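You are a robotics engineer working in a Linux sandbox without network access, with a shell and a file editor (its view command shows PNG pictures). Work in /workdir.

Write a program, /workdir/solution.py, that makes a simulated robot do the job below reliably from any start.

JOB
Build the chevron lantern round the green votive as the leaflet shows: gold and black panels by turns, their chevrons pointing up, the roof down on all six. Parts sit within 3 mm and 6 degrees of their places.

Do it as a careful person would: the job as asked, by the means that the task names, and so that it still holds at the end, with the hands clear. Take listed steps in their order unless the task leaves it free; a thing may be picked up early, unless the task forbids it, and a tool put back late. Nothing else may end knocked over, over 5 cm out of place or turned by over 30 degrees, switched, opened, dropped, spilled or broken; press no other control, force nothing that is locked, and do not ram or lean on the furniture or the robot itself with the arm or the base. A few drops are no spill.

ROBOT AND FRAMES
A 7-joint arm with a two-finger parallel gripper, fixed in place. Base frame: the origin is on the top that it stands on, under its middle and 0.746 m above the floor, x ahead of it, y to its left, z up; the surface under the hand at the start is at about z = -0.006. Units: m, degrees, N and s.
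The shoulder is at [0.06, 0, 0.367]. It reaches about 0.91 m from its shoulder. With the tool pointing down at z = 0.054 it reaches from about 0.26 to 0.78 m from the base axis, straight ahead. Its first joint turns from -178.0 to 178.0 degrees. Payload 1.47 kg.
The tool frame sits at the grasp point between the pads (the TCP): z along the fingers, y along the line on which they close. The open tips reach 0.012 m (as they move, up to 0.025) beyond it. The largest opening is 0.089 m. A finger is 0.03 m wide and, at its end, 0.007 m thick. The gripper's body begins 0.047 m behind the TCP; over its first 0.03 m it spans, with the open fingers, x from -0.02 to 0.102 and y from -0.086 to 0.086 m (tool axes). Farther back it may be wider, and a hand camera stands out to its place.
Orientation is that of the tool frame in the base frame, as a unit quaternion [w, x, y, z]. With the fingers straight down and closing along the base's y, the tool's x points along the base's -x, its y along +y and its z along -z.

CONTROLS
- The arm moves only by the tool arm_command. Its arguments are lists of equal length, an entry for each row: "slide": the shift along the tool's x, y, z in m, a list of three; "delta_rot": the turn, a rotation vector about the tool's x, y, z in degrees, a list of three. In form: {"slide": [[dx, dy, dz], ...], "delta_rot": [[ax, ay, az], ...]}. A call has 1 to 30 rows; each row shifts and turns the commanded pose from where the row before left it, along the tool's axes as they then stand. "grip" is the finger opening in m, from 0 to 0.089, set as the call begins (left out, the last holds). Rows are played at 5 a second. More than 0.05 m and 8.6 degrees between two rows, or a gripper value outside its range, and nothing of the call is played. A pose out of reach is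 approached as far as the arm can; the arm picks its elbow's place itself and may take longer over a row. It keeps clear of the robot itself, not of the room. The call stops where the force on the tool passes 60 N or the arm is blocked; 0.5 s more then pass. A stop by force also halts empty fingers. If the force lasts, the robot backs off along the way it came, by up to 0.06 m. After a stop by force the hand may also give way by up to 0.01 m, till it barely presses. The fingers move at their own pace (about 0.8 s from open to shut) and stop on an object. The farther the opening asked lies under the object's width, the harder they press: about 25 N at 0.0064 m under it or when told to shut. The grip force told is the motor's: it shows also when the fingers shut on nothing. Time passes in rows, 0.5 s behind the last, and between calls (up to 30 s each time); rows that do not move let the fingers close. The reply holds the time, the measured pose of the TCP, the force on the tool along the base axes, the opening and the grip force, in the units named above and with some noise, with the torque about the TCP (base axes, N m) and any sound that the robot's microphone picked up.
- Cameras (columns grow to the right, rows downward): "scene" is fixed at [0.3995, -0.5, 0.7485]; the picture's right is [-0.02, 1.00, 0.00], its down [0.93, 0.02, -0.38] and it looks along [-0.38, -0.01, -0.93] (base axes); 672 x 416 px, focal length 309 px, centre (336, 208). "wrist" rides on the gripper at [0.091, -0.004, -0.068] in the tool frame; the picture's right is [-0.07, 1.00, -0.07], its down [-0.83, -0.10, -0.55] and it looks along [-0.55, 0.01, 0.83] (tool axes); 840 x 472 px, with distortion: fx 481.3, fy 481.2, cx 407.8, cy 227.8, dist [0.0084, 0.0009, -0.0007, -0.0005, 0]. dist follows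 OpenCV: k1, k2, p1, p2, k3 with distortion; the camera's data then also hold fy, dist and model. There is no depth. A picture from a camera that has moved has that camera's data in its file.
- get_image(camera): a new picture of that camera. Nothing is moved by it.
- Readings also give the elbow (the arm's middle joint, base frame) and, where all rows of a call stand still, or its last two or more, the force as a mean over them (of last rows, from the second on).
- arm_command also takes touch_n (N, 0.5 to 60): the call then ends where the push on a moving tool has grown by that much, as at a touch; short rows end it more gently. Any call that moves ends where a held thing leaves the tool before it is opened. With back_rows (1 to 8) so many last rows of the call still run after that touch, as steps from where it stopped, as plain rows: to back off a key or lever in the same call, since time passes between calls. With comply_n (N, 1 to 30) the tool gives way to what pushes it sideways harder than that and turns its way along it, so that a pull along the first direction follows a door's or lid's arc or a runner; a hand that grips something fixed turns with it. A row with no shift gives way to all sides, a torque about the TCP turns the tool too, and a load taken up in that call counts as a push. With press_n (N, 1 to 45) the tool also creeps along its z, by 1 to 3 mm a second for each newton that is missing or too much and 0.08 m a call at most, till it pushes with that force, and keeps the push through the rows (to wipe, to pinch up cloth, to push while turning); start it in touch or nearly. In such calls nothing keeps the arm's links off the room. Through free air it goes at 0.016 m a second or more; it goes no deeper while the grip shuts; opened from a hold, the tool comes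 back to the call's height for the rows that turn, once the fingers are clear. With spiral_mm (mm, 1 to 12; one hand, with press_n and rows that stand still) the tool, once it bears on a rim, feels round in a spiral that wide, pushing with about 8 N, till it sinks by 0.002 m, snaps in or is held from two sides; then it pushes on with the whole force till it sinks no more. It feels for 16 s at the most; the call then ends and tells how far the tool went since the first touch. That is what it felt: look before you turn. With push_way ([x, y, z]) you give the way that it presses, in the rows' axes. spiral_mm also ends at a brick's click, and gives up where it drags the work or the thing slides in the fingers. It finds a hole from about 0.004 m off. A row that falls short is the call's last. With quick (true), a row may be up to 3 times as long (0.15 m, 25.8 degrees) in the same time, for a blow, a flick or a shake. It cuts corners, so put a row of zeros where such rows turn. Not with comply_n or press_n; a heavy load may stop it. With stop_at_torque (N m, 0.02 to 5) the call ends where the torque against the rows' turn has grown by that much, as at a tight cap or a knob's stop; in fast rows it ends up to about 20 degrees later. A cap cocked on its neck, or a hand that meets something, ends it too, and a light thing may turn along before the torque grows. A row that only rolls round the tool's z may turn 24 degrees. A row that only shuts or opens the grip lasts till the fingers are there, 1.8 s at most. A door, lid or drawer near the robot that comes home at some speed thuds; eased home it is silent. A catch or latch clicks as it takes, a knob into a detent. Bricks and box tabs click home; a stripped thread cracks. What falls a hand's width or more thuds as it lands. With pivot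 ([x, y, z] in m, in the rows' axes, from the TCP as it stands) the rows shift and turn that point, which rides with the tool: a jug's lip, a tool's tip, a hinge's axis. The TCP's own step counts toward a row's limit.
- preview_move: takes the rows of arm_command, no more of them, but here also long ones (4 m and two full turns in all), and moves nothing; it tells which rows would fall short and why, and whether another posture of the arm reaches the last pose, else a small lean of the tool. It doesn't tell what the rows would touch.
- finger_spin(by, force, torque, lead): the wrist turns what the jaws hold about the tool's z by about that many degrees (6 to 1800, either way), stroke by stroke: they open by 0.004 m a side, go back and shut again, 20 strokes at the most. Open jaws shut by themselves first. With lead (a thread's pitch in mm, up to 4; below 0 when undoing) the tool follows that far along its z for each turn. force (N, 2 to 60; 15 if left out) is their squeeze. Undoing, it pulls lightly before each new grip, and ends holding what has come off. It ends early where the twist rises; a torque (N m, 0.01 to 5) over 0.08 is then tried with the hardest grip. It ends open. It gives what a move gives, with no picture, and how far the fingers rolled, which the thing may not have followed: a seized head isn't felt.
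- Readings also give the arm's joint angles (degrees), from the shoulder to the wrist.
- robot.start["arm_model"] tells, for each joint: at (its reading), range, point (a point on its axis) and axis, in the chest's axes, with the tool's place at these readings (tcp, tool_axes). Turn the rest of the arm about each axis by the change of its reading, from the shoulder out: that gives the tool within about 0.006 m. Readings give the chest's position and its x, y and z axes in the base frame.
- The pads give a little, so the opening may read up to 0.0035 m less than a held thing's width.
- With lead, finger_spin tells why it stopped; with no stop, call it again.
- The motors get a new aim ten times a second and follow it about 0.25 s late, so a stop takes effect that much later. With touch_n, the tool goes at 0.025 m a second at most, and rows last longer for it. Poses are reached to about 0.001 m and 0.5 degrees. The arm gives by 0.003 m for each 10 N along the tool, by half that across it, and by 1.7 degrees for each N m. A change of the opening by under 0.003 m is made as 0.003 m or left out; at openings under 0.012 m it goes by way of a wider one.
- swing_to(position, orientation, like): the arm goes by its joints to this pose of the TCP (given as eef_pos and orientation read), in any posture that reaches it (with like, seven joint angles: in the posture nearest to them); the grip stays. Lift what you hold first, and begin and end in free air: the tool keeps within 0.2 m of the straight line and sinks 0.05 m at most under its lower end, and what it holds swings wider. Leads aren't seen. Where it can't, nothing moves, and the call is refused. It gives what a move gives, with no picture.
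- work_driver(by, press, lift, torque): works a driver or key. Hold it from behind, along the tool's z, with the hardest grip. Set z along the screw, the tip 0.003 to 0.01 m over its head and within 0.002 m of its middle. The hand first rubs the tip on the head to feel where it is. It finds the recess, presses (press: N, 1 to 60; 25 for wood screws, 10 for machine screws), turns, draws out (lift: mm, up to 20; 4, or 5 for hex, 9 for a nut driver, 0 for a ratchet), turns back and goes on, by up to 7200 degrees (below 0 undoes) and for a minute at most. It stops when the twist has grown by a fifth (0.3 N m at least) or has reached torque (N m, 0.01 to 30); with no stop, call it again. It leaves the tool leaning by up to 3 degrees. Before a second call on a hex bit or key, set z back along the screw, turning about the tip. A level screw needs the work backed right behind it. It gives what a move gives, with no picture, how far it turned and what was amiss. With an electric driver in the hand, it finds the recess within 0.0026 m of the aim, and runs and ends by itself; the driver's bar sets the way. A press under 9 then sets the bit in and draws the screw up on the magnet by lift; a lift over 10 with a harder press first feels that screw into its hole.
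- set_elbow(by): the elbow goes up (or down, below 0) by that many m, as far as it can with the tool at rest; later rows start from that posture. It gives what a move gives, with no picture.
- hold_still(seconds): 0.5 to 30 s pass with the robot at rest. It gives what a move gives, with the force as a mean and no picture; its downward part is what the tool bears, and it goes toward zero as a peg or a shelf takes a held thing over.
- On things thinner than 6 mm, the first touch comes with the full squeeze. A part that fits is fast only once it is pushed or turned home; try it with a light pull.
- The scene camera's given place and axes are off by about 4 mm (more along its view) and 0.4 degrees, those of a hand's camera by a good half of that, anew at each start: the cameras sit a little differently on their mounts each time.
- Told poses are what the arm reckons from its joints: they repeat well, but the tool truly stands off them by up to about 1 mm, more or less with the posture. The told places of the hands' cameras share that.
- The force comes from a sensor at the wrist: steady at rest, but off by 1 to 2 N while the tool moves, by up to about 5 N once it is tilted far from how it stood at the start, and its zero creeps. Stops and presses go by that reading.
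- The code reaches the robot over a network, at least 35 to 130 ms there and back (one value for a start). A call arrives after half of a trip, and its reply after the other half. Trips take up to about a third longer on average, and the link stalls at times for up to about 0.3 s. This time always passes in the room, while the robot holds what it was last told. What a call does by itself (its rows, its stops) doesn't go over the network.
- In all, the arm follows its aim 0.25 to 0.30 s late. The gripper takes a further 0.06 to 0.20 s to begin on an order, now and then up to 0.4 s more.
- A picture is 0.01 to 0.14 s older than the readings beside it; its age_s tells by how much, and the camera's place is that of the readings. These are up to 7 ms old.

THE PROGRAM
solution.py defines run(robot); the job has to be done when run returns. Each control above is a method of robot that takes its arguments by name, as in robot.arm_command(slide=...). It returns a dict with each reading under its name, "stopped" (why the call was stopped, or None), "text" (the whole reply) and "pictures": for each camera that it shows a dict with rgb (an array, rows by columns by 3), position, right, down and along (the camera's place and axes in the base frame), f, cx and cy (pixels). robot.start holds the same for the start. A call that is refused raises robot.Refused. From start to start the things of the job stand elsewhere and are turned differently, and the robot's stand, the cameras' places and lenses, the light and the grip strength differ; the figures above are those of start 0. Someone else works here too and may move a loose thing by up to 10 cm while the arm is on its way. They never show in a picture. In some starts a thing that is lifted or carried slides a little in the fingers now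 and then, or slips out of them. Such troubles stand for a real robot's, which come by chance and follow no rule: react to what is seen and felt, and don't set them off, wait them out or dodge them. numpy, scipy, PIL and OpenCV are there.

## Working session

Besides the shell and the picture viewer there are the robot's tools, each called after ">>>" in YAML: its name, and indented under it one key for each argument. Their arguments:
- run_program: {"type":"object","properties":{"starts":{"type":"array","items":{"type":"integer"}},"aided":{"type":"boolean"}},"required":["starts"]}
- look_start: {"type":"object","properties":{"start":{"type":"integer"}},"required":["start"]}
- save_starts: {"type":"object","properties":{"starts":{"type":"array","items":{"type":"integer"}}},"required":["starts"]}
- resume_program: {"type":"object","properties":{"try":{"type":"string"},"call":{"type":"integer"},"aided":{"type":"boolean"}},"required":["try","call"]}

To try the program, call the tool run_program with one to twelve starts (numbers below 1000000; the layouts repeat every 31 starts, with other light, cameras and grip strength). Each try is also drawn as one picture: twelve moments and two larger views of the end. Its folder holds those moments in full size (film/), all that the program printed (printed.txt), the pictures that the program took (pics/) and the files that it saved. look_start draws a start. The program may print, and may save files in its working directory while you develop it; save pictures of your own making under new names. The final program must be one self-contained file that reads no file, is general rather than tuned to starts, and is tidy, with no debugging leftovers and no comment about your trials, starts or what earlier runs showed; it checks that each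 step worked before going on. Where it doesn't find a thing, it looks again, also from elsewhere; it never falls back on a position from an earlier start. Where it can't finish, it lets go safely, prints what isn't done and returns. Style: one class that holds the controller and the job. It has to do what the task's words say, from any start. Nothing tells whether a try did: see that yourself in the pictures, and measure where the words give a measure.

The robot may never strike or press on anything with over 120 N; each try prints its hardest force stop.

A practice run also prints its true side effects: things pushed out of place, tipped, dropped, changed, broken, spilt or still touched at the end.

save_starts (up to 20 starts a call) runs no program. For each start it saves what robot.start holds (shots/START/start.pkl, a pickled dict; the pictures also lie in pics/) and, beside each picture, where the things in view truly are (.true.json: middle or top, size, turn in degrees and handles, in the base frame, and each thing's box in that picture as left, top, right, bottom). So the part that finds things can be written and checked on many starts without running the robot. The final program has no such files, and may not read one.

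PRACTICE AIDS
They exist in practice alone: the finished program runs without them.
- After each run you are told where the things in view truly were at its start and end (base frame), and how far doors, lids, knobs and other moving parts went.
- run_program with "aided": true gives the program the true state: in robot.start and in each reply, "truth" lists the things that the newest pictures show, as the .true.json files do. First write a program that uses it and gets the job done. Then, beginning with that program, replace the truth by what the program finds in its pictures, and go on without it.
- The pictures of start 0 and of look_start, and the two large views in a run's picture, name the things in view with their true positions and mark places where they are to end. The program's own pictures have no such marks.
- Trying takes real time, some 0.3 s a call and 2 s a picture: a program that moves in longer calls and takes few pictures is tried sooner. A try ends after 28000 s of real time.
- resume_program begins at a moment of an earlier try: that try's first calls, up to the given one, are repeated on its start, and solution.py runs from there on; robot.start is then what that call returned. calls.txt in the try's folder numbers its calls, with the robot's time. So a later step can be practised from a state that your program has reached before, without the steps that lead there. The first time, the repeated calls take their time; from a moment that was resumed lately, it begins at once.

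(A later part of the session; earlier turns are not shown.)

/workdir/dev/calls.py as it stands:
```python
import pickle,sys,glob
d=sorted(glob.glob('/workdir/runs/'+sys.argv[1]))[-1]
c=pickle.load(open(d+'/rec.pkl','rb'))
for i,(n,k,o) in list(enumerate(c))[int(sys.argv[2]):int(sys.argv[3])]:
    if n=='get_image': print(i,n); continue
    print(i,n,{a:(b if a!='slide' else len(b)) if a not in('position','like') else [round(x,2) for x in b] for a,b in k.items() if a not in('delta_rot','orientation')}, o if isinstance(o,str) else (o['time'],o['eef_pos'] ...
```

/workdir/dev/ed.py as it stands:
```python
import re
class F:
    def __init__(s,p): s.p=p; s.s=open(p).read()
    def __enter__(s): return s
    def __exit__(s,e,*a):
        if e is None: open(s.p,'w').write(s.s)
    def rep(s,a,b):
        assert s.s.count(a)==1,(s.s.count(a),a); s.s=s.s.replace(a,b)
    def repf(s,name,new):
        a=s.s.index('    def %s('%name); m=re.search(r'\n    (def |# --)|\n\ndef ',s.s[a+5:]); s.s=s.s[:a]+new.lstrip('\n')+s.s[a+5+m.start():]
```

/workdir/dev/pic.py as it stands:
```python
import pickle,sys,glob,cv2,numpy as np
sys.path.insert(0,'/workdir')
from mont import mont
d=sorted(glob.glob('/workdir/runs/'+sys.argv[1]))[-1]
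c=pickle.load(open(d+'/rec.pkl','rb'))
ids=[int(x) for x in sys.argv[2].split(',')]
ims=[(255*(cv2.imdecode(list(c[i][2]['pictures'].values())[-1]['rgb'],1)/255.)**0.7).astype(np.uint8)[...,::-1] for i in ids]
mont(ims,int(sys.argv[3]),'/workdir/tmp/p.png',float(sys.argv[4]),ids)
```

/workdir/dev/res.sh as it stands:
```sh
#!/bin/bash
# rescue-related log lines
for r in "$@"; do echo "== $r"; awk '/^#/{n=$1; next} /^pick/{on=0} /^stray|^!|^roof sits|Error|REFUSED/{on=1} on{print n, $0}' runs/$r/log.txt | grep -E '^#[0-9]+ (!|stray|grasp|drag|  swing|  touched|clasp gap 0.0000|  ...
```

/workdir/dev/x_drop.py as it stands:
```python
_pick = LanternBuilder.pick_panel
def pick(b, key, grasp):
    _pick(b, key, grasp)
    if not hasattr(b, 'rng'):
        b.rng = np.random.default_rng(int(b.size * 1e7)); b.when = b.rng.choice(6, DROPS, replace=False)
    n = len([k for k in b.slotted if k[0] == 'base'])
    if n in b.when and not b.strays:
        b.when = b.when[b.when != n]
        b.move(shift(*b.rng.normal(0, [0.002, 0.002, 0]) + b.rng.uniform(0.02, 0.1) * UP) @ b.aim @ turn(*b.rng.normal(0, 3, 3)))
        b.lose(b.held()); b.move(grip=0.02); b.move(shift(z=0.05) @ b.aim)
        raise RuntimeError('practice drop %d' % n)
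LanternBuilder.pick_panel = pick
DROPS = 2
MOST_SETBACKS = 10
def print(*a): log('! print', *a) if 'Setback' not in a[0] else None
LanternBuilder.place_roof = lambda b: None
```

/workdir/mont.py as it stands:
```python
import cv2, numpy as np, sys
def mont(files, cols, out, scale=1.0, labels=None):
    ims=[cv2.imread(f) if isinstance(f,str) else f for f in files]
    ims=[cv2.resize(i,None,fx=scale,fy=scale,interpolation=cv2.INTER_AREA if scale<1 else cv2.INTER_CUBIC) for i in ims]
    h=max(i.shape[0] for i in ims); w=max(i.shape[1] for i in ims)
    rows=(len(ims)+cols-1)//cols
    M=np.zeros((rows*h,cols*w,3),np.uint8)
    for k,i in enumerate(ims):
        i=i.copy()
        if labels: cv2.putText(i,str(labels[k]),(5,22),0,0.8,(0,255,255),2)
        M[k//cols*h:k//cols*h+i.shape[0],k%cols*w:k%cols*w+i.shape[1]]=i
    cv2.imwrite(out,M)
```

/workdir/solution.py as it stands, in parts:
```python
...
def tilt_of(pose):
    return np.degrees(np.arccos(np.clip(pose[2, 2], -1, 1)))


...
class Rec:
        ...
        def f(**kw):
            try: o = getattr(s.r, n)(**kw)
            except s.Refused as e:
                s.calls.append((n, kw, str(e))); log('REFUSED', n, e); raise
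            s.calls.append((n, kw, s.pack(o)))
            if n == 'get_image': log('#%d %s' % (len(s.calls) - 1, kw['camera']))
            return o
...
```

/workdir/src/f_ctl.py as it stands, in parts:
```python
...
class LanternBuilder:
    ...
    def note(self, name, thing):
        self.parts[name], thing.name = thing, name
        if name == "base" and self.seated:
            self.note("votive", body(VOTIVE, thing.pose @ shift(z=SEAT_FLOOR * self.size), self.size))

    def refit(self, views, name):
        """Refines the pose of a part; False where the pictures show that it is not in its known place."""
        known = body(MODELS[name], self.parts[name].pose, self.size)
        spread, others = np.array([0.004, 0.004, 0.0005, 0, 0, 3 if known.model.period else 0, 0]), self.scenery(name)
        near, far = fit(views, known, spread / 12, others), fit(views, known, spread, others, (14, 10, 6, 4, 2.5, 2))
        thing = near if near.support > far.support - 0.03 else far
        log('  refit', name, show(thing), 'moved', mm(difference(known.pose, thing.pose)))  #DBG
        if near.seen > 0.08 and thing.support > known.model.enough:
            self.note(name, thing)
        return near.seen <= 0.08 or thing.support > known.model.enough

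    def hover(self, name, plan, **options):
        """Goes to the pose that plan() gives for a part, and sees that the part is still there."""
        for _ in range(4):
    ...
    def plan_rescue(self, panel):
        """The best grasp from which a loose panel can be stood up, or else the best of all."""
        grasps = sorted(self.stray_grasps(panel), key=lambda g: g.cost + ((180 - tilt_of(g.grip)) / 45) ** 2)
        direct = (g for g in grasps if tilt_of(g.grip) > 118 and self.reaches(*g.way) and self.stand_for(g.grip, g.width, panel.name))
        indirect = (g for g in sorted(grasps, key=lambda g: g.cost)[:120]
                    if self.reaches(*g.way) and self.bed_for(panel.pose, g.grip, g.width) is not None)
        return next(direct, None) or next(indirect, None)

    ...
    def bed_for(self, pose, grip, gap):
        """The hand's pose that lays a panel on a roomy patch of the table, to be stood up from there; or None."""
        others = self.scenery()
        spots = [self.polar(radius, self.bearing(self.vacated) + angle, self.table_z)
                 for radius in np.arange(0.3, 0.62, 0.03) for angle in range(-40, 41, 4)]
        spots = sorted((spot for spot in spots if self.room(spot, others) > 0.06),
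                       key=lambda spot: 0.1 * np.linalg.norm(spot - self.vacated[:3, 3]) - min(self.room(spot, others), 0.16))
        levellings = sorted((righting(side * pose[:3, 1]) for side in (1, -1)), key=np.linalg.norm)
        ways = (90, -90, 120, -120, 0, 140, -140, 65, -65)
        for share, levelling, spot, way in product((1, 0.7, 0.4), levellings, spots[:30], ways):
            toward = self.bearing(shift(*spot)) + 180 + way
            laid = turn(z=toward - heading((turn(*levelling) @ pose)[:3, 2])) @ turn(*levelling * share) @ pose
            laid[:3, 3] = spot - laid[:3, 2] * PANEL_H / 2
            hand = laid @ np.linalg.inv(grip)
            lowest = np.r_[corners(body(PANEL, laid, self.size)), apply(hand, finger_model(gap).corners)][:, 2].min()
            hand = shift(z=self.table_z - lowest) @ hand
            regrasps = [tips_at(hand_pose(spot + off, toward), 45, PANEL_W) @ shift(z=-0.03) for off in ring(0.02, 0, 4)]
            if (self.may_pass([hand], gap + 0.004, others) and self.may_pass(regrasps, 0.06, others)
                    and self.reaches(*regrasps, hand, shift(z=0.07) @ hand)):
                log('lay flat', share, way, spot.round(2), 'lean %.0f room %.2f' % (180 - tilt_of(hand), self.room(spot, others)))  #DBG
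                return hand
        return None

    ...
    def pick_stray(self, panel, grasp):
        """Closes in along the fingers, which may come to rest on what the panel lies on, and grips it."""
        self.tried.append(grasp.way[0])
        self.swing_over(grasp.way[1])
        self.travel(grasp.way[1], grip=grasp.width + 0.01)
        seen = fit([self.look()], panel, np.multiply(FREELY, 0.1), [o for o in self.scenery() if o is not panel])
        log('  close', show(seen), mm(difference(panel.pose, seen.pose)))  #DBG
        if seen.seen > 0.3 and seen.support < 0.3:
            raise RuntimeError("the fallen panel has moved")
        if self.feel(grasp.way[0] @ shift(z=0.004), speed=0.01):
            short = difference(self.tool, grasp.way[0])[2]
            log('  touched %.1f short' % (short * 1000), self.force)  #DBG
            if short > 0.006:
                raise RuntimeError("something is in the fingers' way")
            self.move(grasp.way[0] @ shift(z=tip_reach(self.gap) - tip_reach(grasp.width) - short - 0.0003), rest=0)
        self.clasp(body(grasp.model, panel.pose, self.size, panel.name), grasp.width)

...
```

>>> run_program:
  starts: [22,24,26,28,30,20]
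  aided: true

```text
start 22: the program ran to its end; ended at 1052 s after 503 calls; force stops 0; side effects: none; picture: runs/024_start22/film.png
truly, at the start (base frame, m): green votive middle [0.549, 0.27, 0.025], turned 113.0 degrees; gold chevron panel middle [0.291, 0.394, 0.053], turned 20.0 degrees; black chevron panel middle [0.217, 0.366, 0.053], turned 20.0 degrees; gold chevron panel middle [0.254, 0.496, 0.053], turned 20.0 degrees; black chevron panel middle [0.198, 0.418, 0.053], turned 20.0 degrees; gold chevron panel middle [0.179, 0.469, 0.053], turned 20.0 degrees; black chevron panel middle [0.272, 0.445, 0.053], turned 20.0 degrees; lantern roof middle [0.68, 0.457, 0.024], turned 109.0 degrees; lantern base middle [0.508, 0.432, 0.003], turned 38.0 degrees; panel holder middle [0.236, 0.429, 0.004], turned 20.0 degrees
truly, at the end (base frame, m): green votive middle [0.509, 0.432, 0.034], turned 125.0 degrees; gold chevron panel middle [0.555, 0.438, 0.053], turned 98.0 degrees; black chevron panel middle [0.526, 0.474, 0.053], turned -23.0 degrees; gold chevron panel middle [0.481, 0.47, 0.053], turned 38.0 degrees; black chevron panel middle [0.482, 0.16, -0.006], turned -159.0 degrees; gold chevron panel middle [0.491, 0.389, 0.053], turned -23.0 degrees; black chevron panel middle [0.462, 0.426, 0.053], turned 97.0 degrees; lantern roof middle [0.68, 0.457, 0.024], turned 109.0 degrees

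start 24: the program ran to its end; ended at 585 s after 288 calls; force stops 0; side effects: none; picture: runs/024_start24/film.png
truly, at the start (base frame, m): green votive middle [0.756, -0.071, 0.025], turned -110.0 degrees; gold chevron panel middle [0.395, 0.069, 0.056], turned 4.0 degrees; black chevron panel middle [0.39, 0.128, 0.056], turned 4.0 degrees; gold chevron panel middle [0.476, 0.134, 0.056], turned 4.0 degrees; black chevron panel middle [0.481, 0.075, 0.056], turned 4.0 degrees; gold chevron panel middle [0.386, 0.187, 0.056], turned 4.0 degrees; black chevron panel middle [0.472, 0.194, 0.056], turned 4.0 degrees; lantern roof middle [0.882, 0.192, 0.024], turned 1.0 degrees; panel holder middle [0.433, 0.129, 0.002], turned 4.0 degrees; pump head middle [0.258, 0.147, 0.001], turned 48.0 degrees
truly, at the end (base frame, m): green votive middle [0.635, 0.125, 0.034], turned -91.0 degrees; gold chevron panel middle [0.675, 0.098, 0.056], turned 58.0 degrees; black chevron panel middle [0.679, 0.149, 0.056], turned -62.0 degrees; gold chevron panel middle [0.636, 0.174, 0.056], turned -2.0 degrees; black chevron panel middle [0.632, 0.076, 0.056], turned -2.0 degrees; gold chevron panel middle [0.588, 0.101, 0.056], turned -62.0 degrees; black chevron panel middle [0.592, 0.151, 0.056], turned 58.0 degrees; lantern roof middle [0.882, 0.192, 0.024], turned 1.0 degrees; lantern base middle [0.634, 0.125, 0.002], turned -62.0 degrees; panel holder middle [0.434, 0.129, 0.002], turned 4.0 degrees; lantern leaflet middle [0.782, 0.444, 0.117], turned -6.0 degrees

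start 26: the program ran to its end; ended at 838 s after 412 calls; force stops 0; side effects: none; picture: runs/024_start26/film.png
truly, at the start (base frame, m): green votive middle [0.671, -0.018, 0.027], turned -176.0 degrees; gold chevron panel middle [0.419, 0.257, 0.057], turned -14.0 degrees; black chevron panel middle [0.405, 0.203, 0.057], turned -14.0 degrees; gold chevron panel middle [0.511, 0.291, 0.057], turned -14.0 degrees; black chevron panel middle [0.484, 0.183, 0.057], turned -14.0 degrees; gold chevron panel middle [0.432, 0.311, 0.057], turned -14.0 degrees; black chevron panel middle [0.497, 0.237, 0.057], turned -14.0 degrees; lantern roof middle [0.832, 0.171, 0.026], turned -170.0 degrees
truly, at the end (base frame, m): green votive middle [0.665, 0.184, 0.036], turned -157.0 degrees; gold chevron panel middle [0.707, 0.205, 0.057], turned -64.0 degrees; black chevron panel middle [0.668, 0.23, 0.057], turned -4.0 degrees; gold chevron panel middle [0.627, 0.21, 0.057], turned 56.0 degrees; black chevron panel middle [0.62, 0.162, 0.057], turned -64.0 degrees; gold chevron panel middle [0.662, 0.136, 0.057], turned -4.0 degrees; black chevron panel middle [0.703, 0.159, 0.057], turned 56.0 degrees; lantern roof middle [0.832, 0.171, 0.026], turned -170.0 degrees; lantern base middle [0.664, 0.184, 0.006], turned -4.0 degrees; lantern leaflet middle [0.81, 0.442, 0.118], turned -12.0 degrees; panel holder middle [0.457, 0.244, 0.006], turned -14.0 degrees; pump head middle [0.253, 0.227, 0.006], turned -36.0 degrees

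start 28: the program ran to its end; ended at 1112 s after 576 calls; force stops 0; side effects: none; picture: runs/024_start28/film.png
truly, at the start (base frame, m): green votive middle [0.749, -0.023, 0.031], turned 10.0 degrees; gold chevron panel middle [0.303, 0.235, 0.062], turned 9.0 degrees; black chevron panel middle [0.312, 0.176, 0.062], turned 9.0 degrees; gold chevron panel middle [0.397, 0.189, 0.062], turned 9.0 degrees; black chevron panel middle [0.388, 0.248, 0.062], turned 9.0 degrees; gold chevron panel middle [0.294, 0.294, 0.062], turned 9.0 degrees; black chevron panel middle [0.379, 0.307, 0.062], turned 9.0 degrees; lantern roof middle [0.796, 0.133, 0.03], turned -28.0 degrees; lantern base middle [0.541, 0.114, 0.008], turned -55.0 degrees; panel holder middle [0.346, 0.239, 0.008], turned 9.0 degrees; pump stem middle [0.163, 0.315, 0.075], turned -20.0 degrees
truly, at the end (base frame, m): green votive middle [0.542, 0.114, 0.041], turned 25.0 degrees; gold chevron panel middle [0.587, 0.091, 0.062], turned 65.0 degrees; black chevron panel middle [0.582, 0.142, 0.062], turned -56.0 degrees; gold chevron panel middle [0.537, 0.163, 0.062], turned 4.0 degrees; black chevron panel middle [0.546, 0.063, 0.062], turned -176.0 degrees; gold chevron panel middle [0.499, 0.086, 0.062], turned -56.0 degrees; black chevron panel middle [0.496, 0.135, 0.062], turned 64.0 degrees; lantern roof middle [0.796, 0.133, 0.03], turned -28.0 degrees; lantern base middle [0.542, 0.114, 0.008], turned -56.0 degrees; panel holder middle [0.346, 0.239, 0.008], turned 9.0 degrees; lantern leaflet middle [0.677, 0.441, 0.128], turned -14.0 degrees

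start 30: the program ran to its end; ended at 914 s after 428 calls; force stops 0; side effects: none; picture: runs/024_start30/film.png
truly, at the start (base frame, m): green votive middle [0.719, 0.141, 0.033], turned -9.0 degrees; gold chevron panel middle [0.334, 0.229, 0.064], turned 22.0 degrees; black chevron panel middle [0.312, 0.283, 0.064], turned 22.0 degrees; gold chevron panel middle [0.369, 0.369, 0.064], turned 22.0 degrees; black chevron panel middle [0.413, 0.261, 0.064], turned 22.0 degrees; gold chevron panel middle [0.29, 0.337, 0.064], turned 22.0 degrees; black chevron panel middle [0.391, 0.315, 0.064], turned 22.0 degrees; lantern roof middle [0.755, 0.287, 0.032], turned 101.0 degrees; panel holder middle [0.353, 0.297, 0.011], turned 22.0 degrees; lantern base middle [0.544, 0.208, 0.011], turned 16.0 degrees; lantern leaflet middle [0.624, 0.512, 0.131], turned -1.0 degrees; pump stem middle [0.139, 0.355, 0.082], turned 6.0 degrees; pump head middle [0.152, 0.231, 0.011], turned 46.0 degrees; pump stem middle [0.073, 0.35, 0.082], turned 6.0 degrees; pump holder middle [0.107, 0.352, 0.03], turned 6.0 degrees
truly, at the end (base frame, m): green votive middle [0.544, 0.208, 0.043], turned 2.0 degrees; gold chevron panel middle [0.592, 0.195, 0.064], turned 76.0 degrees; black chevron panel middle [0.556, 0.161, 0.064], turned 16.0 degrees; gold chevron panel middle [0.53, 0.256, 0.064], turned 16.0 degrees; black chevron panel middle [0.578, 0.245, 0.064], turned -44.0 degrees; gold chevron panel middle [0.507, 0.171, 0.064], turned -44.0 degrees; black chevron panel middle [0.495, 0.22, 0.064], turned 76.0 degrees; lantern roof middle [0.755, 0.287, 0.032], turned 101.0 degrees; lantern base middle [0.544, 0.208, 0.011], turned 16.0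 degrees; lantern leaflet middle [0.624, 0.512, 0.131], turned -1.0 degrees; panel holder middle [0.352, 0.296, 0.011], turned 23.0 degrees

start 20: the program ran to its end; ended at 993 s after 485 calls; force stops 0; side effects: none; picture: runs/024_start20/film.png
truly, at the start (base frame, m): green votive middle [0.594, -0.162, 0.025], turned 174.0 degrees; gold chevron panel middle [0.372, -0.022, 0.052], turned -3.0 degrees; black chevron panel middle [0.375, 0.029, 0.052], turned -3.0 degrees; gold chevron panel middle [0.45, 0.025, 0.052], turned -3.0 degrees; black chevron panel middle [0.378, 0.081, 0.052], turned -3.0 degrees; gold chevron panel middle [0.447, -0.026, 0.052], turned -3.0 degrees; black chevron panel middle [0.453, 0.077, 0.052], turned -3.0 degrees; lantern roof middle [0.756, -0.023, 0.024], turned -3.0 degrees; panel holder middle [0.412, 0.025, 0.005], turned -3.0 degrees; lantern base middle [0.587, 0.02, 0.005], turned -33.0 degrees; lantern leaflet middle [0.7, 0.279, 0.136], turned -13.0 degrees; pump stem middle [0.185, 0.238, 0.075], turned -21.0 degrees; pump head middle [0.17, 0.049, 0.006], turned 8.0 degrees
truly, at the end (base frame, m): green votive middle [0.588, 0.019, 0.033], turned -167.0 degrees; gold chevron panel middle [0.567, 0.058, 0.052], turned 27.0 degrees; black chevron panel middle [0.611, 0.057, 0.052], turned -33.0 degrees; gold chevron panel middle [0.563, -0.017, 0.052], turned -33.0 degrees; black chevron panel middle [0.607, -0.019, 0.052], turned 27.0 degrees; gold chevron panel middle [0.63, 0.018, 0.052], turned 87.0 degrees; black chevron panel middle [0.543, 0.022, 0.052], turned 87.0 degrees; lantern roof middle [0.756, -0.023, 0.024], turned -3.0 degrees; lantern base middle [0.587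, 0.02, 0.005], turned -33.0 degrees; lantern leaflet middle [0.7, 0.279, 0.136], turned -13.0 degrees; panel holder middle [0.413, 0.025, 0.005], turned -4.0 degrees
truly, parts that move: kitchen scale tare button slides from 0 (shut) to 2 (open) mm: -0 at the start, -0 to -0 on the way, -0 at the end
```

```bash
cd /workdir && dev/res.sh $(cd runs; ls -d 024_start*) | sed -E 's/ \| sw [0-9.]+ [0-9]+//g; s/ \| ! a fallen panel (has to be gripped anew|had to be drawn out)//; s/lay flat/lay/; s/(load sup [0-9.]+) \[[^]]*\]/\1/'
```

```text
== 024_start20
36 ! practice drop 0
57 stray tilt 85 sup 0.97 [0.462 0.022 0.02 ] roll -0 e[-0. -0.8 -0.7]
63 ! no grasp
89 stray tilt 90 sup 0.95 [0.462 0.021 0.017] roll 0 e[-0. -0.3 -0.4] | ! no grasp
115 stray tilt 90 sup 0.95 [0.462 0.021 0.016] roll -0 e[-0.1 -0.4 -0.6] | lay 1 0 [ 0.56 -0.19 -0.01] lean 0 room 0.14 | grasp edge lean 0 twist -91 then 90 cost 1.58 [0. 0.021 0.021]
126 touched 0.6
132 load sup 0.99 | stand None | lay 1 0 [ 0.56 -0.19 -0.01] lean 0 room 0.14
161 stray tilt 89 sup 0.98 [ 0.568 -0.196 -0.004] roll 1 e[-0.9 -1.1 -0.4] | grasp edge lean 45 twist -0 then 45 cost 2.21 [0. 0.025 0.056]
168 touched -0.6
174 load sup 1.00 | stand ('holder', 5, 'lean 43 twist -84')
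190 load sup 0.98 | slid 2.3
220 ! practice drop 3
239 stray tilt 98 sup 0.81 [0.531 0.086 0.006] roll 9 e[ 0.3 -1.1 -1.1] | ! no grasp
265 stray tilt 98 sup 0.85 [0.531 0.086 0.006] roll 9 e[ 0. -0.9 -0.8] | ! no grasp | drag lean 0 twist 133 [0. 0.06 0. ]
290 stray tilt 98 sup 0.86 [0.532 0.089 0.006] roll 9 e[-0.6 -0.4 -1. ] | ! no grasp | drag lean 0 twist 152 [0. 0.06 0. ]
321 stray tilt 90 sup 0.94 [0.48 0.128 0.005] roll 27 e[-0.8 -0.2 -1.7] | ! no grasp | drag lean 0 twist -62 [-0.042 0.042 0. ]
345 stray tilt 90 sup 0.95 [0.482 0.128 0.005] roll 27 e[ 0.1 -1.1 -1.5] | ! no grasp | drag lean 0 twist -82 [-0.042 0.042 0. ]
366 stray tilt 90 sup 0.98 [ 0.483 0.128 -0.005] roll 0 e[ 0.2 -0.9 -1. ] | lay 1 -90 [ 0.62 -0.21 -0.01] lean 10 room 0.12 | grasp edge lean 10 twist -66 then 80 cost 1.46 [0. 0.023 0.06 ]
371 touched 0.3
377 load sup 0.97 | stand None | lay 1 -90 [ 0.62 -0.21 -0.01] lean 10 room 0.12
408 stray tilt 90 sup 0.98 [ 0.619 -0.219 -0.005] roll 0 e[-0.3 -0.8 -1. ] | grasp edge lean 45 twist -90 then 45 cost 2.46 [0. 0.025 0.056]
416 touched 0.2
422 load sup 0.92 | stand ('holder', 1, 'lean 45 twist 79')
443 load sup 1.00 | slid 1.4
485 ! print The lantern is built.
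== 024_start22
36 ! practice drop 0
57 stray tilt 0 sup 0.77 [0.255 0.492 0.054] roll -0 e[ 0. -1.6 1.1]
63 stray stands in ('holder', 5)
71 ! insertion failed ('base', 0) [-0.41 0.35 -7.31 0.04 1.84 0.31]
79 slid -0.1
95 ! insertion failed ('base', 2) [ 0.01 0.27 -11.57 -0.07 0.06 0.08]
103 slid 3.5
147 ! lost 321.9 [0.4557 0.4202 0.2524] | ! a part slipped out of the fingers
165 stray tilt 90 sup 0.79 [0.3 0.348 0.005] roll -27 e[-0.4 -1.4 0.3] | ! no grasp
191 stray tilt 90 sup 0.93 [ 0.301 0.345 -0.006] roll -0 e[-0.5 -2.2 0.2] | ! no grasp | drag lean 0 twist 1 [ 0.042 -0.042 0. ]
216 stray tilt 90 sup 0.96 [ 0.343 0.304 -0.006] roll -1 e[-0.5 -2.1 0. ] | lay 1 -90 [ 0.48 0.16 -0.01] lean 0 room 0.16 | grasp edge lean 0 twist -27 then 90 cost 1.23 [-0. 0.021 0.053]
222 touched -1.1 | clasp gap 0.0000 | ! the fingers missed a part
240 stray tilt 89 sup 0.96 [ 0.338 0.319 -0.006] roll 0 e[-0.7 -2.1 -0.1] | lay 1 -90 [ 0.48 0.16 -0.01] lean 5 room 0.16 | grasp edge lean 5 twist -28 then 85 cost 1.25 [-0. 0.022 0.04 ]
246 touched -1.3 | ! the arm stopped: stopped in row 2: the held thing left the tool; the commanded pose is now the measured one
264 stray tilt 89 sup 0.96 [ 0.333 0.338 -0.006] roll 0 e[-0.8 -1.4 0. ] | lay 1 -90 [ 0.48 0.16 -0.01] lean 0 room 0.16 | grasp edge lean 0 twist -27 then 90 cost 1.23 [-0. 0.021 0.053]
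270 touched -1.2
276 load sup 0.95 | stand None | lay 1 -90 [ 0.48 0.16 -0.01] lean 0 room 0.16
307 stray tilt 90 sup 0.96 [ 0.481 0.158 -0.006] roll 1 e[-0.9 -1.7 -0. ] | grasp edge lean 45 twist -90 then 45 cost 2.46 [-0. 0.025 0.058]
314 touched -1.4
320 load sup 0.83 | stand ('base', 3, 'lean 45 twist -90')
336 load sup 0.95 | ! not there base
338 load sup 1.00
340 load sup 1.00
343 load sup 1.00
345 load sup 1.00
347 load sup 1.00
349 load sup 0.97
351 load sup 0.99 | ! lost 769.1 [0.4811 0.305 0.3398] | ! a part slipped out of the fingers
367 stray tilt 90 sup 0.97 [ 0.461 0.32 -0.006] roll 1 e[-0.7 -1.8 -0.2] | lay 1 -90 [ 0.48 0.16 -0.01] lean 0 room 0.16 | grasp edge lean 0 twist -90 then 90 cost 1.51 [0. 0.021 0.038]
373 touched -1.3
379 load sup 0.98 | stand None | lay 1 -90 [ 0.48 0.16 -0.01] lean 0 room 0.16
406 stray tilt 90 sup 0.96 [ 0.481 0.159 -0.006] roll 0 e[-0.7 -1.1 -0.1] | grasp edge lean 45 twist -93 then 45 cost 2.55 [0. 0.025 0.08 ]
413 touched -1.0
419 load sup 0.84 | stand ('holder', 3, 'lean 44 twist -127')
435 load sup 0.99 | slid 1.5
449 ! practice drop 5
468 stray tilt 90 sup 0.96 [ 0.204 0.269 -0.005] roll -0 e[ 0.6 -1.8 0.7] | lay 1 -90 [ 0.48 0.16 -0.01] lean 0 room 0.16 | grasp edge lean 0 twist -24 then 90 cost 1.23 [-0. 0.021 0.053]
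474 touched -1.2
480 load sup 0.97 | stand None | lay 1 -90 [ 0.48 0.16 -0.01] lean 0 room 0.16 | ! print Not done: setting the panels, putting on the roof
== 024_start24
84 ! practice drop 3
110 stray tilt 3 sup 0.66 [0.47 0.197 0.055] roll -0 e[-1. 1.2 -0.7]
116 stray stands in ('holder', 5)
152 ! practice drop 5
171 stray tilt 90 sup 0.79 [ 0.273 0.088 -0.009] roll -1 e[-0.7 -0.2 -0.6] | lay 1 0 [ 0.65 -0.1 -0.01] lean 0 room 0.11 | grasp edge lean 0 twist -21 then 90 cost 1.22 [-0. 0.02 0.057]
177 touched -0.4
183 load sup 0.96 | stand None | lay 1 0 [ 0.65 -0.1 -0.01] lean 1 room 0.11 | ! lost 399.4 [ 0.6518 -0.1043 0.0182] | ! a part slipped out of the fingers
211 stray tilt 90 sup 0.89 [ 0.655 -0.073 -0.009] roll -1 e[-1. 0.3 -1.3] | grasp edge lean 45 twist -3 then 45 cost 2.21 [0. 0.024 0.062]
218 ! the fallen panel has moved
232 stray tilt 90 sup 0.93 [ 0.589 -0.087 -0.009] roll -2 e[-0.7 0.7 -1. ] | grasp edge lean 45 twist -0 then 45 cost 2.21 [0. 0.024 0.062]
239 touched -2.5
245 load sup 0.94 | stand ('holder', 2, 'lean 45 twist 60')
262 load sup 1.00 | slid 2.1
288 ! print The lantern is built.
== 024_start26
84 ! practice drop 3
105 stray tilt 90 sup 0.91 [ 0.614 0.281 -0.003] roll -0 e[ 0.5 -0. 1.4]
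111 ! no grasp | drag lean 0 twist 113 [-0.008 0.029 0. ]
143 stray tilt 90 sup 0.96 [ 0.608 0.31 -0.003] roll -1 e[ 0.1 -0.5 1.3] | ! no grasp | drag lean 20 twist -8 [0.015 0.026 0. ]
167 stray tilt 89 sup 0.96 [ 0.627 0.332 -0.002] roll -0 e[ 0.5 -0.5 1.7] | lay 1 -90 [ 0.54 -0.05 -0. ] lean 20 room 0.15 | grasp edge lean 20 twist 15 then 110 cost 1.54 [0. 0.024 0.029]
174 touched -1.5
180 load sup 0.91 | stand None | lay 1 140 [ 0.51 -0.01 -0. ] lean 33 room 0.13
211 stray tilt 90 sup 0.98 [ 0.512 -0.014 -0.002] roll 0 e[ 0.8 -0.1 1.6] | grasp edge lean 35 twist -37 then 55 cost 2.02 [-0. 0.025 0.099]
218 touched -1.9
224 stand ('holder', 4, 'lean 55 twist -142')
241 slid 0.5
271 ! practice drop 4
290 stray tilt 90 sup 0.82 [ 0.315 0.312 -0.003] roll -1 e[0. 0.5 1.2] | lay 1 -90 [ 0.54 -0.05 -0. ] lean 0 room 0.15 | grasp edge lean 0 twist -54 then 90 cost 1.30 [0. 0.021 0.054]
295 touched -1.2
301 load sup 0.93 | stand None | lay 1 -90 [ 0.54 -0.05 -0. ] lean 0 room 0.15
339 stray tilt 90 sup 0.98 [ 0.538 -0.048 -0.002] roll -0 e[ 0. -0.1 1.7] | grasp edge lean 45 twist -90 then 45 cost 2.46 [-0. 0.025 0.059]
349 touched -1.8
355 load sup 0.92 | stand ('holder', 2, 'lean 45 twist -124')
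370 load sup 1.00 | slid 1.2
412 ! print The lantern is built.
== 024_start28
100 ! practice drop 4
121 stray tilt 90 sup 0.97 [0.382 0.203 0.022] roll 0 e[ 0.4 -0.3 -0.3]
127 lay 1 0 [ 0.65 -0.1 -0. ] lean 0 room 0.13 | grasp edge lean 0 twist 45 then 90 cost 1.01 [0. 0.016 0.024]
135 touched 3.0
141 load sup 0.97 | stand None | lay 1 0 [ 0.65 -0.1 -0. ] lean 0 room 0.13
174 stray tilt 90 sup 0.96 [ 0.648 -0.103 -0.002] roll 0 e[ 0.7 0.1 -0.1] | grasp edge lean 40 twist 0 then 50 cost 2.00 [0. 0.025 0.06 ]
181 touched -1.1
187 load sup 0.81 | stand ('base', 3, 'lean 50 twist -90')
202 load sup 0.92 | ! not there base
204 load sup 0.98
206 load sup 0.98
208 load sup 0.89 | ! not there base
210 load sup 0.98
212 load sup 0.98
214 load sup 0.91 | ! not there base
216 load sup 0.98
218 load sup 0.98
220 load sup 0.94 | ! not there base
222 load sup 0.98
224 load sup 0.98 | ! the base cannot be located
249 stray tilt 90 sup 0.96 [ 0.648 -0.103 -0.002] roll 0 e[ 0.8 0.3 -0.2] | grasp edge lean 45 twist 0 then 45 cost 2.29 [-0. 0.024 0.086]
256 touched -1.5
262 load sup 0.89 | stand ('base', 3, 'lean 45 twist -90')
278 load sup 0.95 | slid 0.5
292 ! practice drop 5
311 stray tilt 103 sup 0.84 [0.279 0.103 0.012] roll -0 e[ 0.5 -0.1 -0.4] | grasp edge lean 44 twist -132 then 60 cost 2.76 [ 0. -0.025 0.04 ]
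322 stand ('holder', 2, 'lean 60 twist -135') | REFUSED swing_to it found no way there; nothing moved | REFUSED swing_to it found no way there; nothing moved | REFUSED swing_to it found no way there; nothing moved | REFUSED swing_to it found no way there; nothing moved | REFUSED swing_to it found no way there; nothing moved | REFUSED swing_to it found no way there; nothing moved | REFUSED swing_to it found no way there; nothing moved | REFUSED swing_to it found no way there; nothing moved | REFUSED swing_to it found no way there; nothing moved | REFUSED swing_to it found no way there; nothing moved | REFUSED swing_to it found no way there; nothing moved | REFUSED swing_to it found no way there; nothing moved | REFUSED swing_to it found no way there; nothing moved | REFUSED swing_to it found no way there; nothing moved | REFUSED swing_to it found no way there; nothing moved | REFUSED swing_to it found no way there; nothing moved | ! the arm stopped: row 15 (row 15: joint 5, 6 at its end (1 is at the shoulder); | REFUSED swing_to it found no way there; nothing moved | REFUSED swing_to it found no way there; nothing moved | REFUSED swing_to it found no way there; nothing moved | REFUSED swing_to it found no way there; nothing moved | REFUSED swing_to it found no way there; nothing moved | REFUSED swing_to it found no way there; nothing moved | REFUSED swing_to it found no way there; nothing moved | REFUSED swing_to it found no way there; nothing moved
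370 stray tilt 103 sup 0.91 [0.281 0.101 0.012] roll -1 e[-0.3 0. -0.4] | grasp edge lean 44 twist -131 then 60 cost 3.25 [-0. -0.025 0.04 ]
381 stand ('holder', 3, 'lean 60 twist -113')
397 slid 0.4 | ! insertion failed ('holder', 3) [ 0.73 -0.3 -5.73 0.08 1.46 0.25]
405 slid 0.2 | ! insertion failed ('holder', 3) [ 0.81 -0.34 -0.82 0.12 3.93 0.27]
413 slid 0.3 | ! insertion failed ('holder', 3) [ 1.44 0.69 -0.08 0.23 3.96 0.41]
421 slid 0.9 | ! insertion failed ('holder', 3) [ 1.97 -1.17 0.37 0.07 4.17 0.01]
429 slid 1.2 | ! insertion failed ('holder', 3) [3.35 2.27 1.26 0.11 3.71 0.25]
437 slid 3.9 | ! insertion failed ('holder', 3) [ 5.44 -2.31 0.92 0.11 2.78 0.02] | ! a panel does not go into its slot | REFUSED swing_to it found no way there; nothing moved
472 stray tilt 103 sup 0.90 [0.281 0.101 0.012] roll -1 e[-0.2 -0. -0.4] | grasp edge lean 44 twist -131 then 60 cost 3.75 [ 0. -0.025 0.04 ]
483 stand None | lay 1 -90 [ 0.65 -0.1 -0. ] lean 30 room 0.13
519 stray tilt 89 sup 0.96 [ 0.652 -0.099 -0.002] roll -0 e[1. 0.4 0.1] | grasp edge lean 45 twist -91 then 45 cost 2.47 [0. 0.024 0.063]
527 touched -1.3
533 load sup 0.81 | stand ('holder', 0, 'lean 44 twist -112')
550 load sup 1.00 | slid 1.1
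576 ! print The lantern is built.
== 024_start30
100 ! practice drop 4
133 stray tilt 15 sup 0.47 [0.522 0.226 0.063] roll -11 e[26.9 5.5 -1.1]
159 stray tilt 1 sup 0.52 [0.586 0.197 0.07 ] roll -1 e[-6.4 2.5 6.2]
175 stray tilt 166 sup 0.45 [0.595 0.439 0.049] roll -2 e[109.5 151.7 9.9] | ! no panel is left that can be taken
189 stray tilt 105 sup 0.82 [0.485 0.287 0.038] roll 75 e[ 0.1 -0.3 -0.5]
195 lay 0.4 -140 [ 0.54 -0.03 -0. ] lean 41 room 0.12 | grasp face lean 20 twist -13 then 125 cost 0.31 [ 0.028 -0. 0.022]
208 stand None | lay 0.4 -140 [ 0.54 -0.03 -0. ] lean 41 room 0.12
239 stray tilt 90 sup 0.98 [ 0.541 -0.039 -0. ] roll 0 e[ 0.3 -0.2 -1.4] | grasp edge lean 35 twist 56 then 55 cost 1.91 [-0. 0.025 0.057]
248 touched -0.0
254 stand ('holder', 3, 'lean 55 twist -107') | ! lost 579.4 [ 0.5405 -0.0398 0.112 ] | ! a part slipped out of the fingers
270 stray tilt 90 sup 0.98 [ 0.544 -0.04 -0. ] roll 0 e[ 0.7 0.3 -1.3] | grasp edge lean 35 twist 54 then 55 cost 1.98 [-0. 0.025 0.081]
279 touched 0.3
285 stand ('holder', 5, 'lean 55 twist 65')
303 slid 1.8
317 ! practice drop 5
336 stray tilt 104 sup 0.79 [0.455 0.349 0.014] roll -3 e[ 0.1 0.3 -1.9] | lay 1 -90 [ 0.35 0.06 -0. ] lean 35 room 0.11 | grasp edge lean 21 twist -27 then 125 cost 0.81 [-0. 0.017 0.041]
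346 load sup 0.91 | stand None | lay 1 -90 [ 0.35 0.06 -0. ] lean 35 room 0.11 | ! lost 774.4 [0.3569 0.0508 0.243 ] | ! a part slipped out of the fingers
371 stray tilt 89 sup 0.96 [ 0.36 0.055 -0. ] roll -0 e[-0.1 -0.1 -1.3] | grasp edge lean 35 twist 42 then 55 cost 1.93 [0. 0.025 0.042]
379 touched -0.0
385 stand ('holder', 0, 'lean 55 twist -111') | REFUSED swing_to it found no way there; nothing moved | REFUSED swing_to it found no way there; nothing moved
402 slid 1.6
428 ! print The lantern is built.
```

```bash
cd /workdir && python3 dev/calls.py 024_start22 223 225; python3 dev/calls.py 024_start22 247 250;  python3 dev/calls.py 024_start22 271 273; grep -B2 'not there' runs/024_start2[28]/log.txt | grep refit | cut -c1-190; python3 dev/pic.py 024_start22 222,336 2 0.8
```

```text
223 arm_command {'slide': 18, 'touch_n': 3.0} (507.9, [0.3445, 0.3051, 0.0142], [41.3, 33.1, 3.8, 136.6, -10.7, 10.4, 35.0], [0.1, 0.4, 1.0], 0.058) 
224 arm_command {'slide': 1} (508.8, [0.3449, 0.3047, 0.0162], [41.0, 32.8, 4.0, 136.7, -10.6, 10.7, 34.8], [-0.1, 0.5, 0.6], 0.058) 
247 arm_command {'slide': 18, 'touch_n': 3.0} (566.7, [0.3529, 0.3247, 0.0153], [45.8, 34.3, 0.0, 135.3, -20.1, 6.5, 45.8], [0.2, -0.3, 1.3], 0.0576) 
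248 arm_command {'slide': 1} (567.5, [0.3528, 0.3247, 0.0172], [45.8, 33.9, 0.1, 135.4, -20.0, 6.7, 45.7], [0.0, 0.0, 0.6], 0.0576) 
249 arm_command {'slide': 2, 'grip': 0.0} (569.1, [0.3541, 0.3264, 0.0215], [44.6, 33.3, 1.2, 135.3, -19.6, 7.4, 45.1], [0.3, 0.3, 0.3], 0.0) 
271 arm_command {'slide': 18, 'touch_n': 3.0} (620.7, [0.3357, 0.3384, 0.0141], [44.0, 34.9, 4.9, 132.4, -12.2, 13.1, 35.9], [0.7, 0.0, 1.4], 0.058) 
272 arm_command {'slide': 1} (621.6, [0.335, 0.3381, 0.0161], [43.9, 34.5, 5.1, 132.6, -12.2, 13.3, 35.8], [0.2, -0.1, 0.6], 0.058) 
runs/024_start22/log.txt-  refit base [508.2 431. -7. ] yaw 37.53 tilt 0.00 k 0.9959 sup 0.69 seen 0.51 rms 0.35 moved [ 0.72 -0.44 -0.02 0. 0. 0.04]
runs/024_start28/log.txt-  refit base [542.2 113.2 -3.1] yaw 4.70 tilt 0.00 k 1.0880 sup 0.64 seen 0.53 rms 0.32 moved [ 0.01 -1.15 -0.03 0. 0. -0.01]
runs/024_start28/log.txt-  refit base [542.1 113.3 -3.1] yaw 4.67 tilt 0.00 k 1.0880 sup 0.63 seen 0.53 rms 0.33 moved [ 0.09 -0.85 -0.02 0. 0. 0.01]
runs/024_start28/log.txt-  refit base [541.9 113.7 -3.1] yaw 4.68 tilt 0.00 k 1.0880 sup 0.61 seen 0.52 rms 0.36 moved [-0.03 -0.63 -0.01 0. 0. -0. ]
runs/024_start28/log.txt-  refit base [542.1 113.8 -3.1] yaw 4.70 tilt 0.00 k 1.0880 sup 0.64 seen 0.52 rms 0.33 moved [ 0.24 -0.23 0.01 0. 0. 0.03]
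```

View /workdir/tmp/p.png

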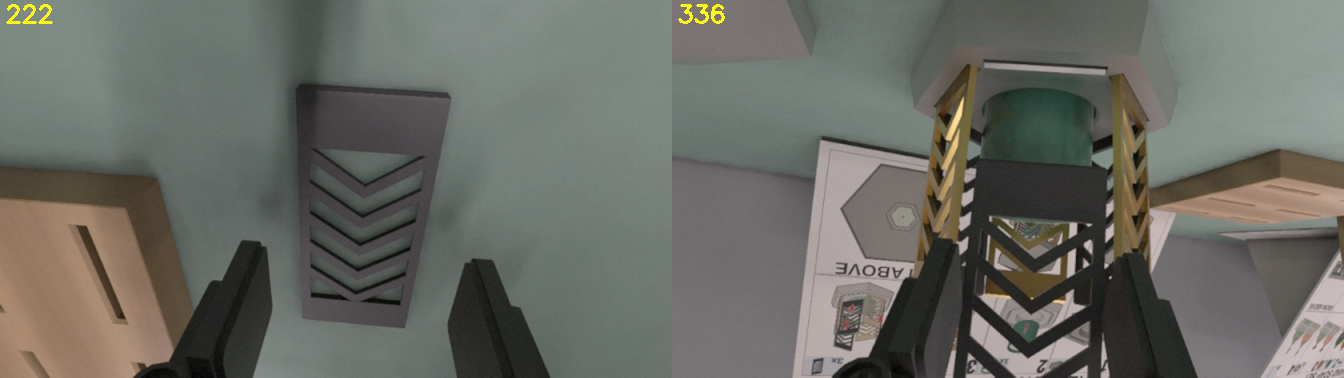

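```bash
cd /workdir && python3 - <<'EOF'
import sys; sys.path.insert(0,'dev')
from ed import F
with F('src/f_ctl.py') as f:
    f.rep('- short - 0.0003)','- short + 0.0002)')
    f.rep('''        if near.seen > 0.08 and thing.support > known.model.enough:
            self.note(name, thing)
        return near.seen <= 0.08 or thing.support > known.model.enough
''','''        if near.seen > 0.08 and thing.support > known.model.enough:
            self.note(name, thing)
            return True
        unmoved = np.linalg.norm((thing.pose - known.pose)[:3, 3]) < 0.0015
        return near.seen <= 0.08 or (unmoved and thing.support > 0.75 * known.model.enough)
''')
    f.rep('if tilt_of(g.grip) > 118 and','if tilt_of(g.grip) > 123 and')
EOF
sed -i 's/^MOST_SETBACKS = 10/MOST_SETBACKS = 14/' dev/x_drop.py
cat > dev/res2.sh <<'EOF'
#!/bin/bash
dev/res.sh $(cd runs; ls -d $1_start*) | sed -E 's/ \| sw [0-9.]+ [0-9]+//g; s/ \| ! a fallen panel (has to be gripped anew|had to be drawn out)//; s/lay flat[^|]*\| grasp/grasp/; s/stand None \| lay flat/lay/; s/(load sup [0-9.]+) \[[^]]*\]/\1/; s/( \| REFUSED swing_to it found no way there; nothing moved)+/ | REFUSED/g; s/ \| ! a part slipped out of the fingers//; s/ cost [0-9.]+ \[[^]]*\]//; s/ room [0-9.]+//; s/ e\[[^]]*\]//' | grep -vE '^[0-9]+ (touched -?[0-9.]+|load sup [0-9.]+)$'
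EOF
chmod +x dev/res2.sh; ./mk.sh dev/x_drop.py; cp solution.py dev/sol_025.py
```

```text
(no output)
```

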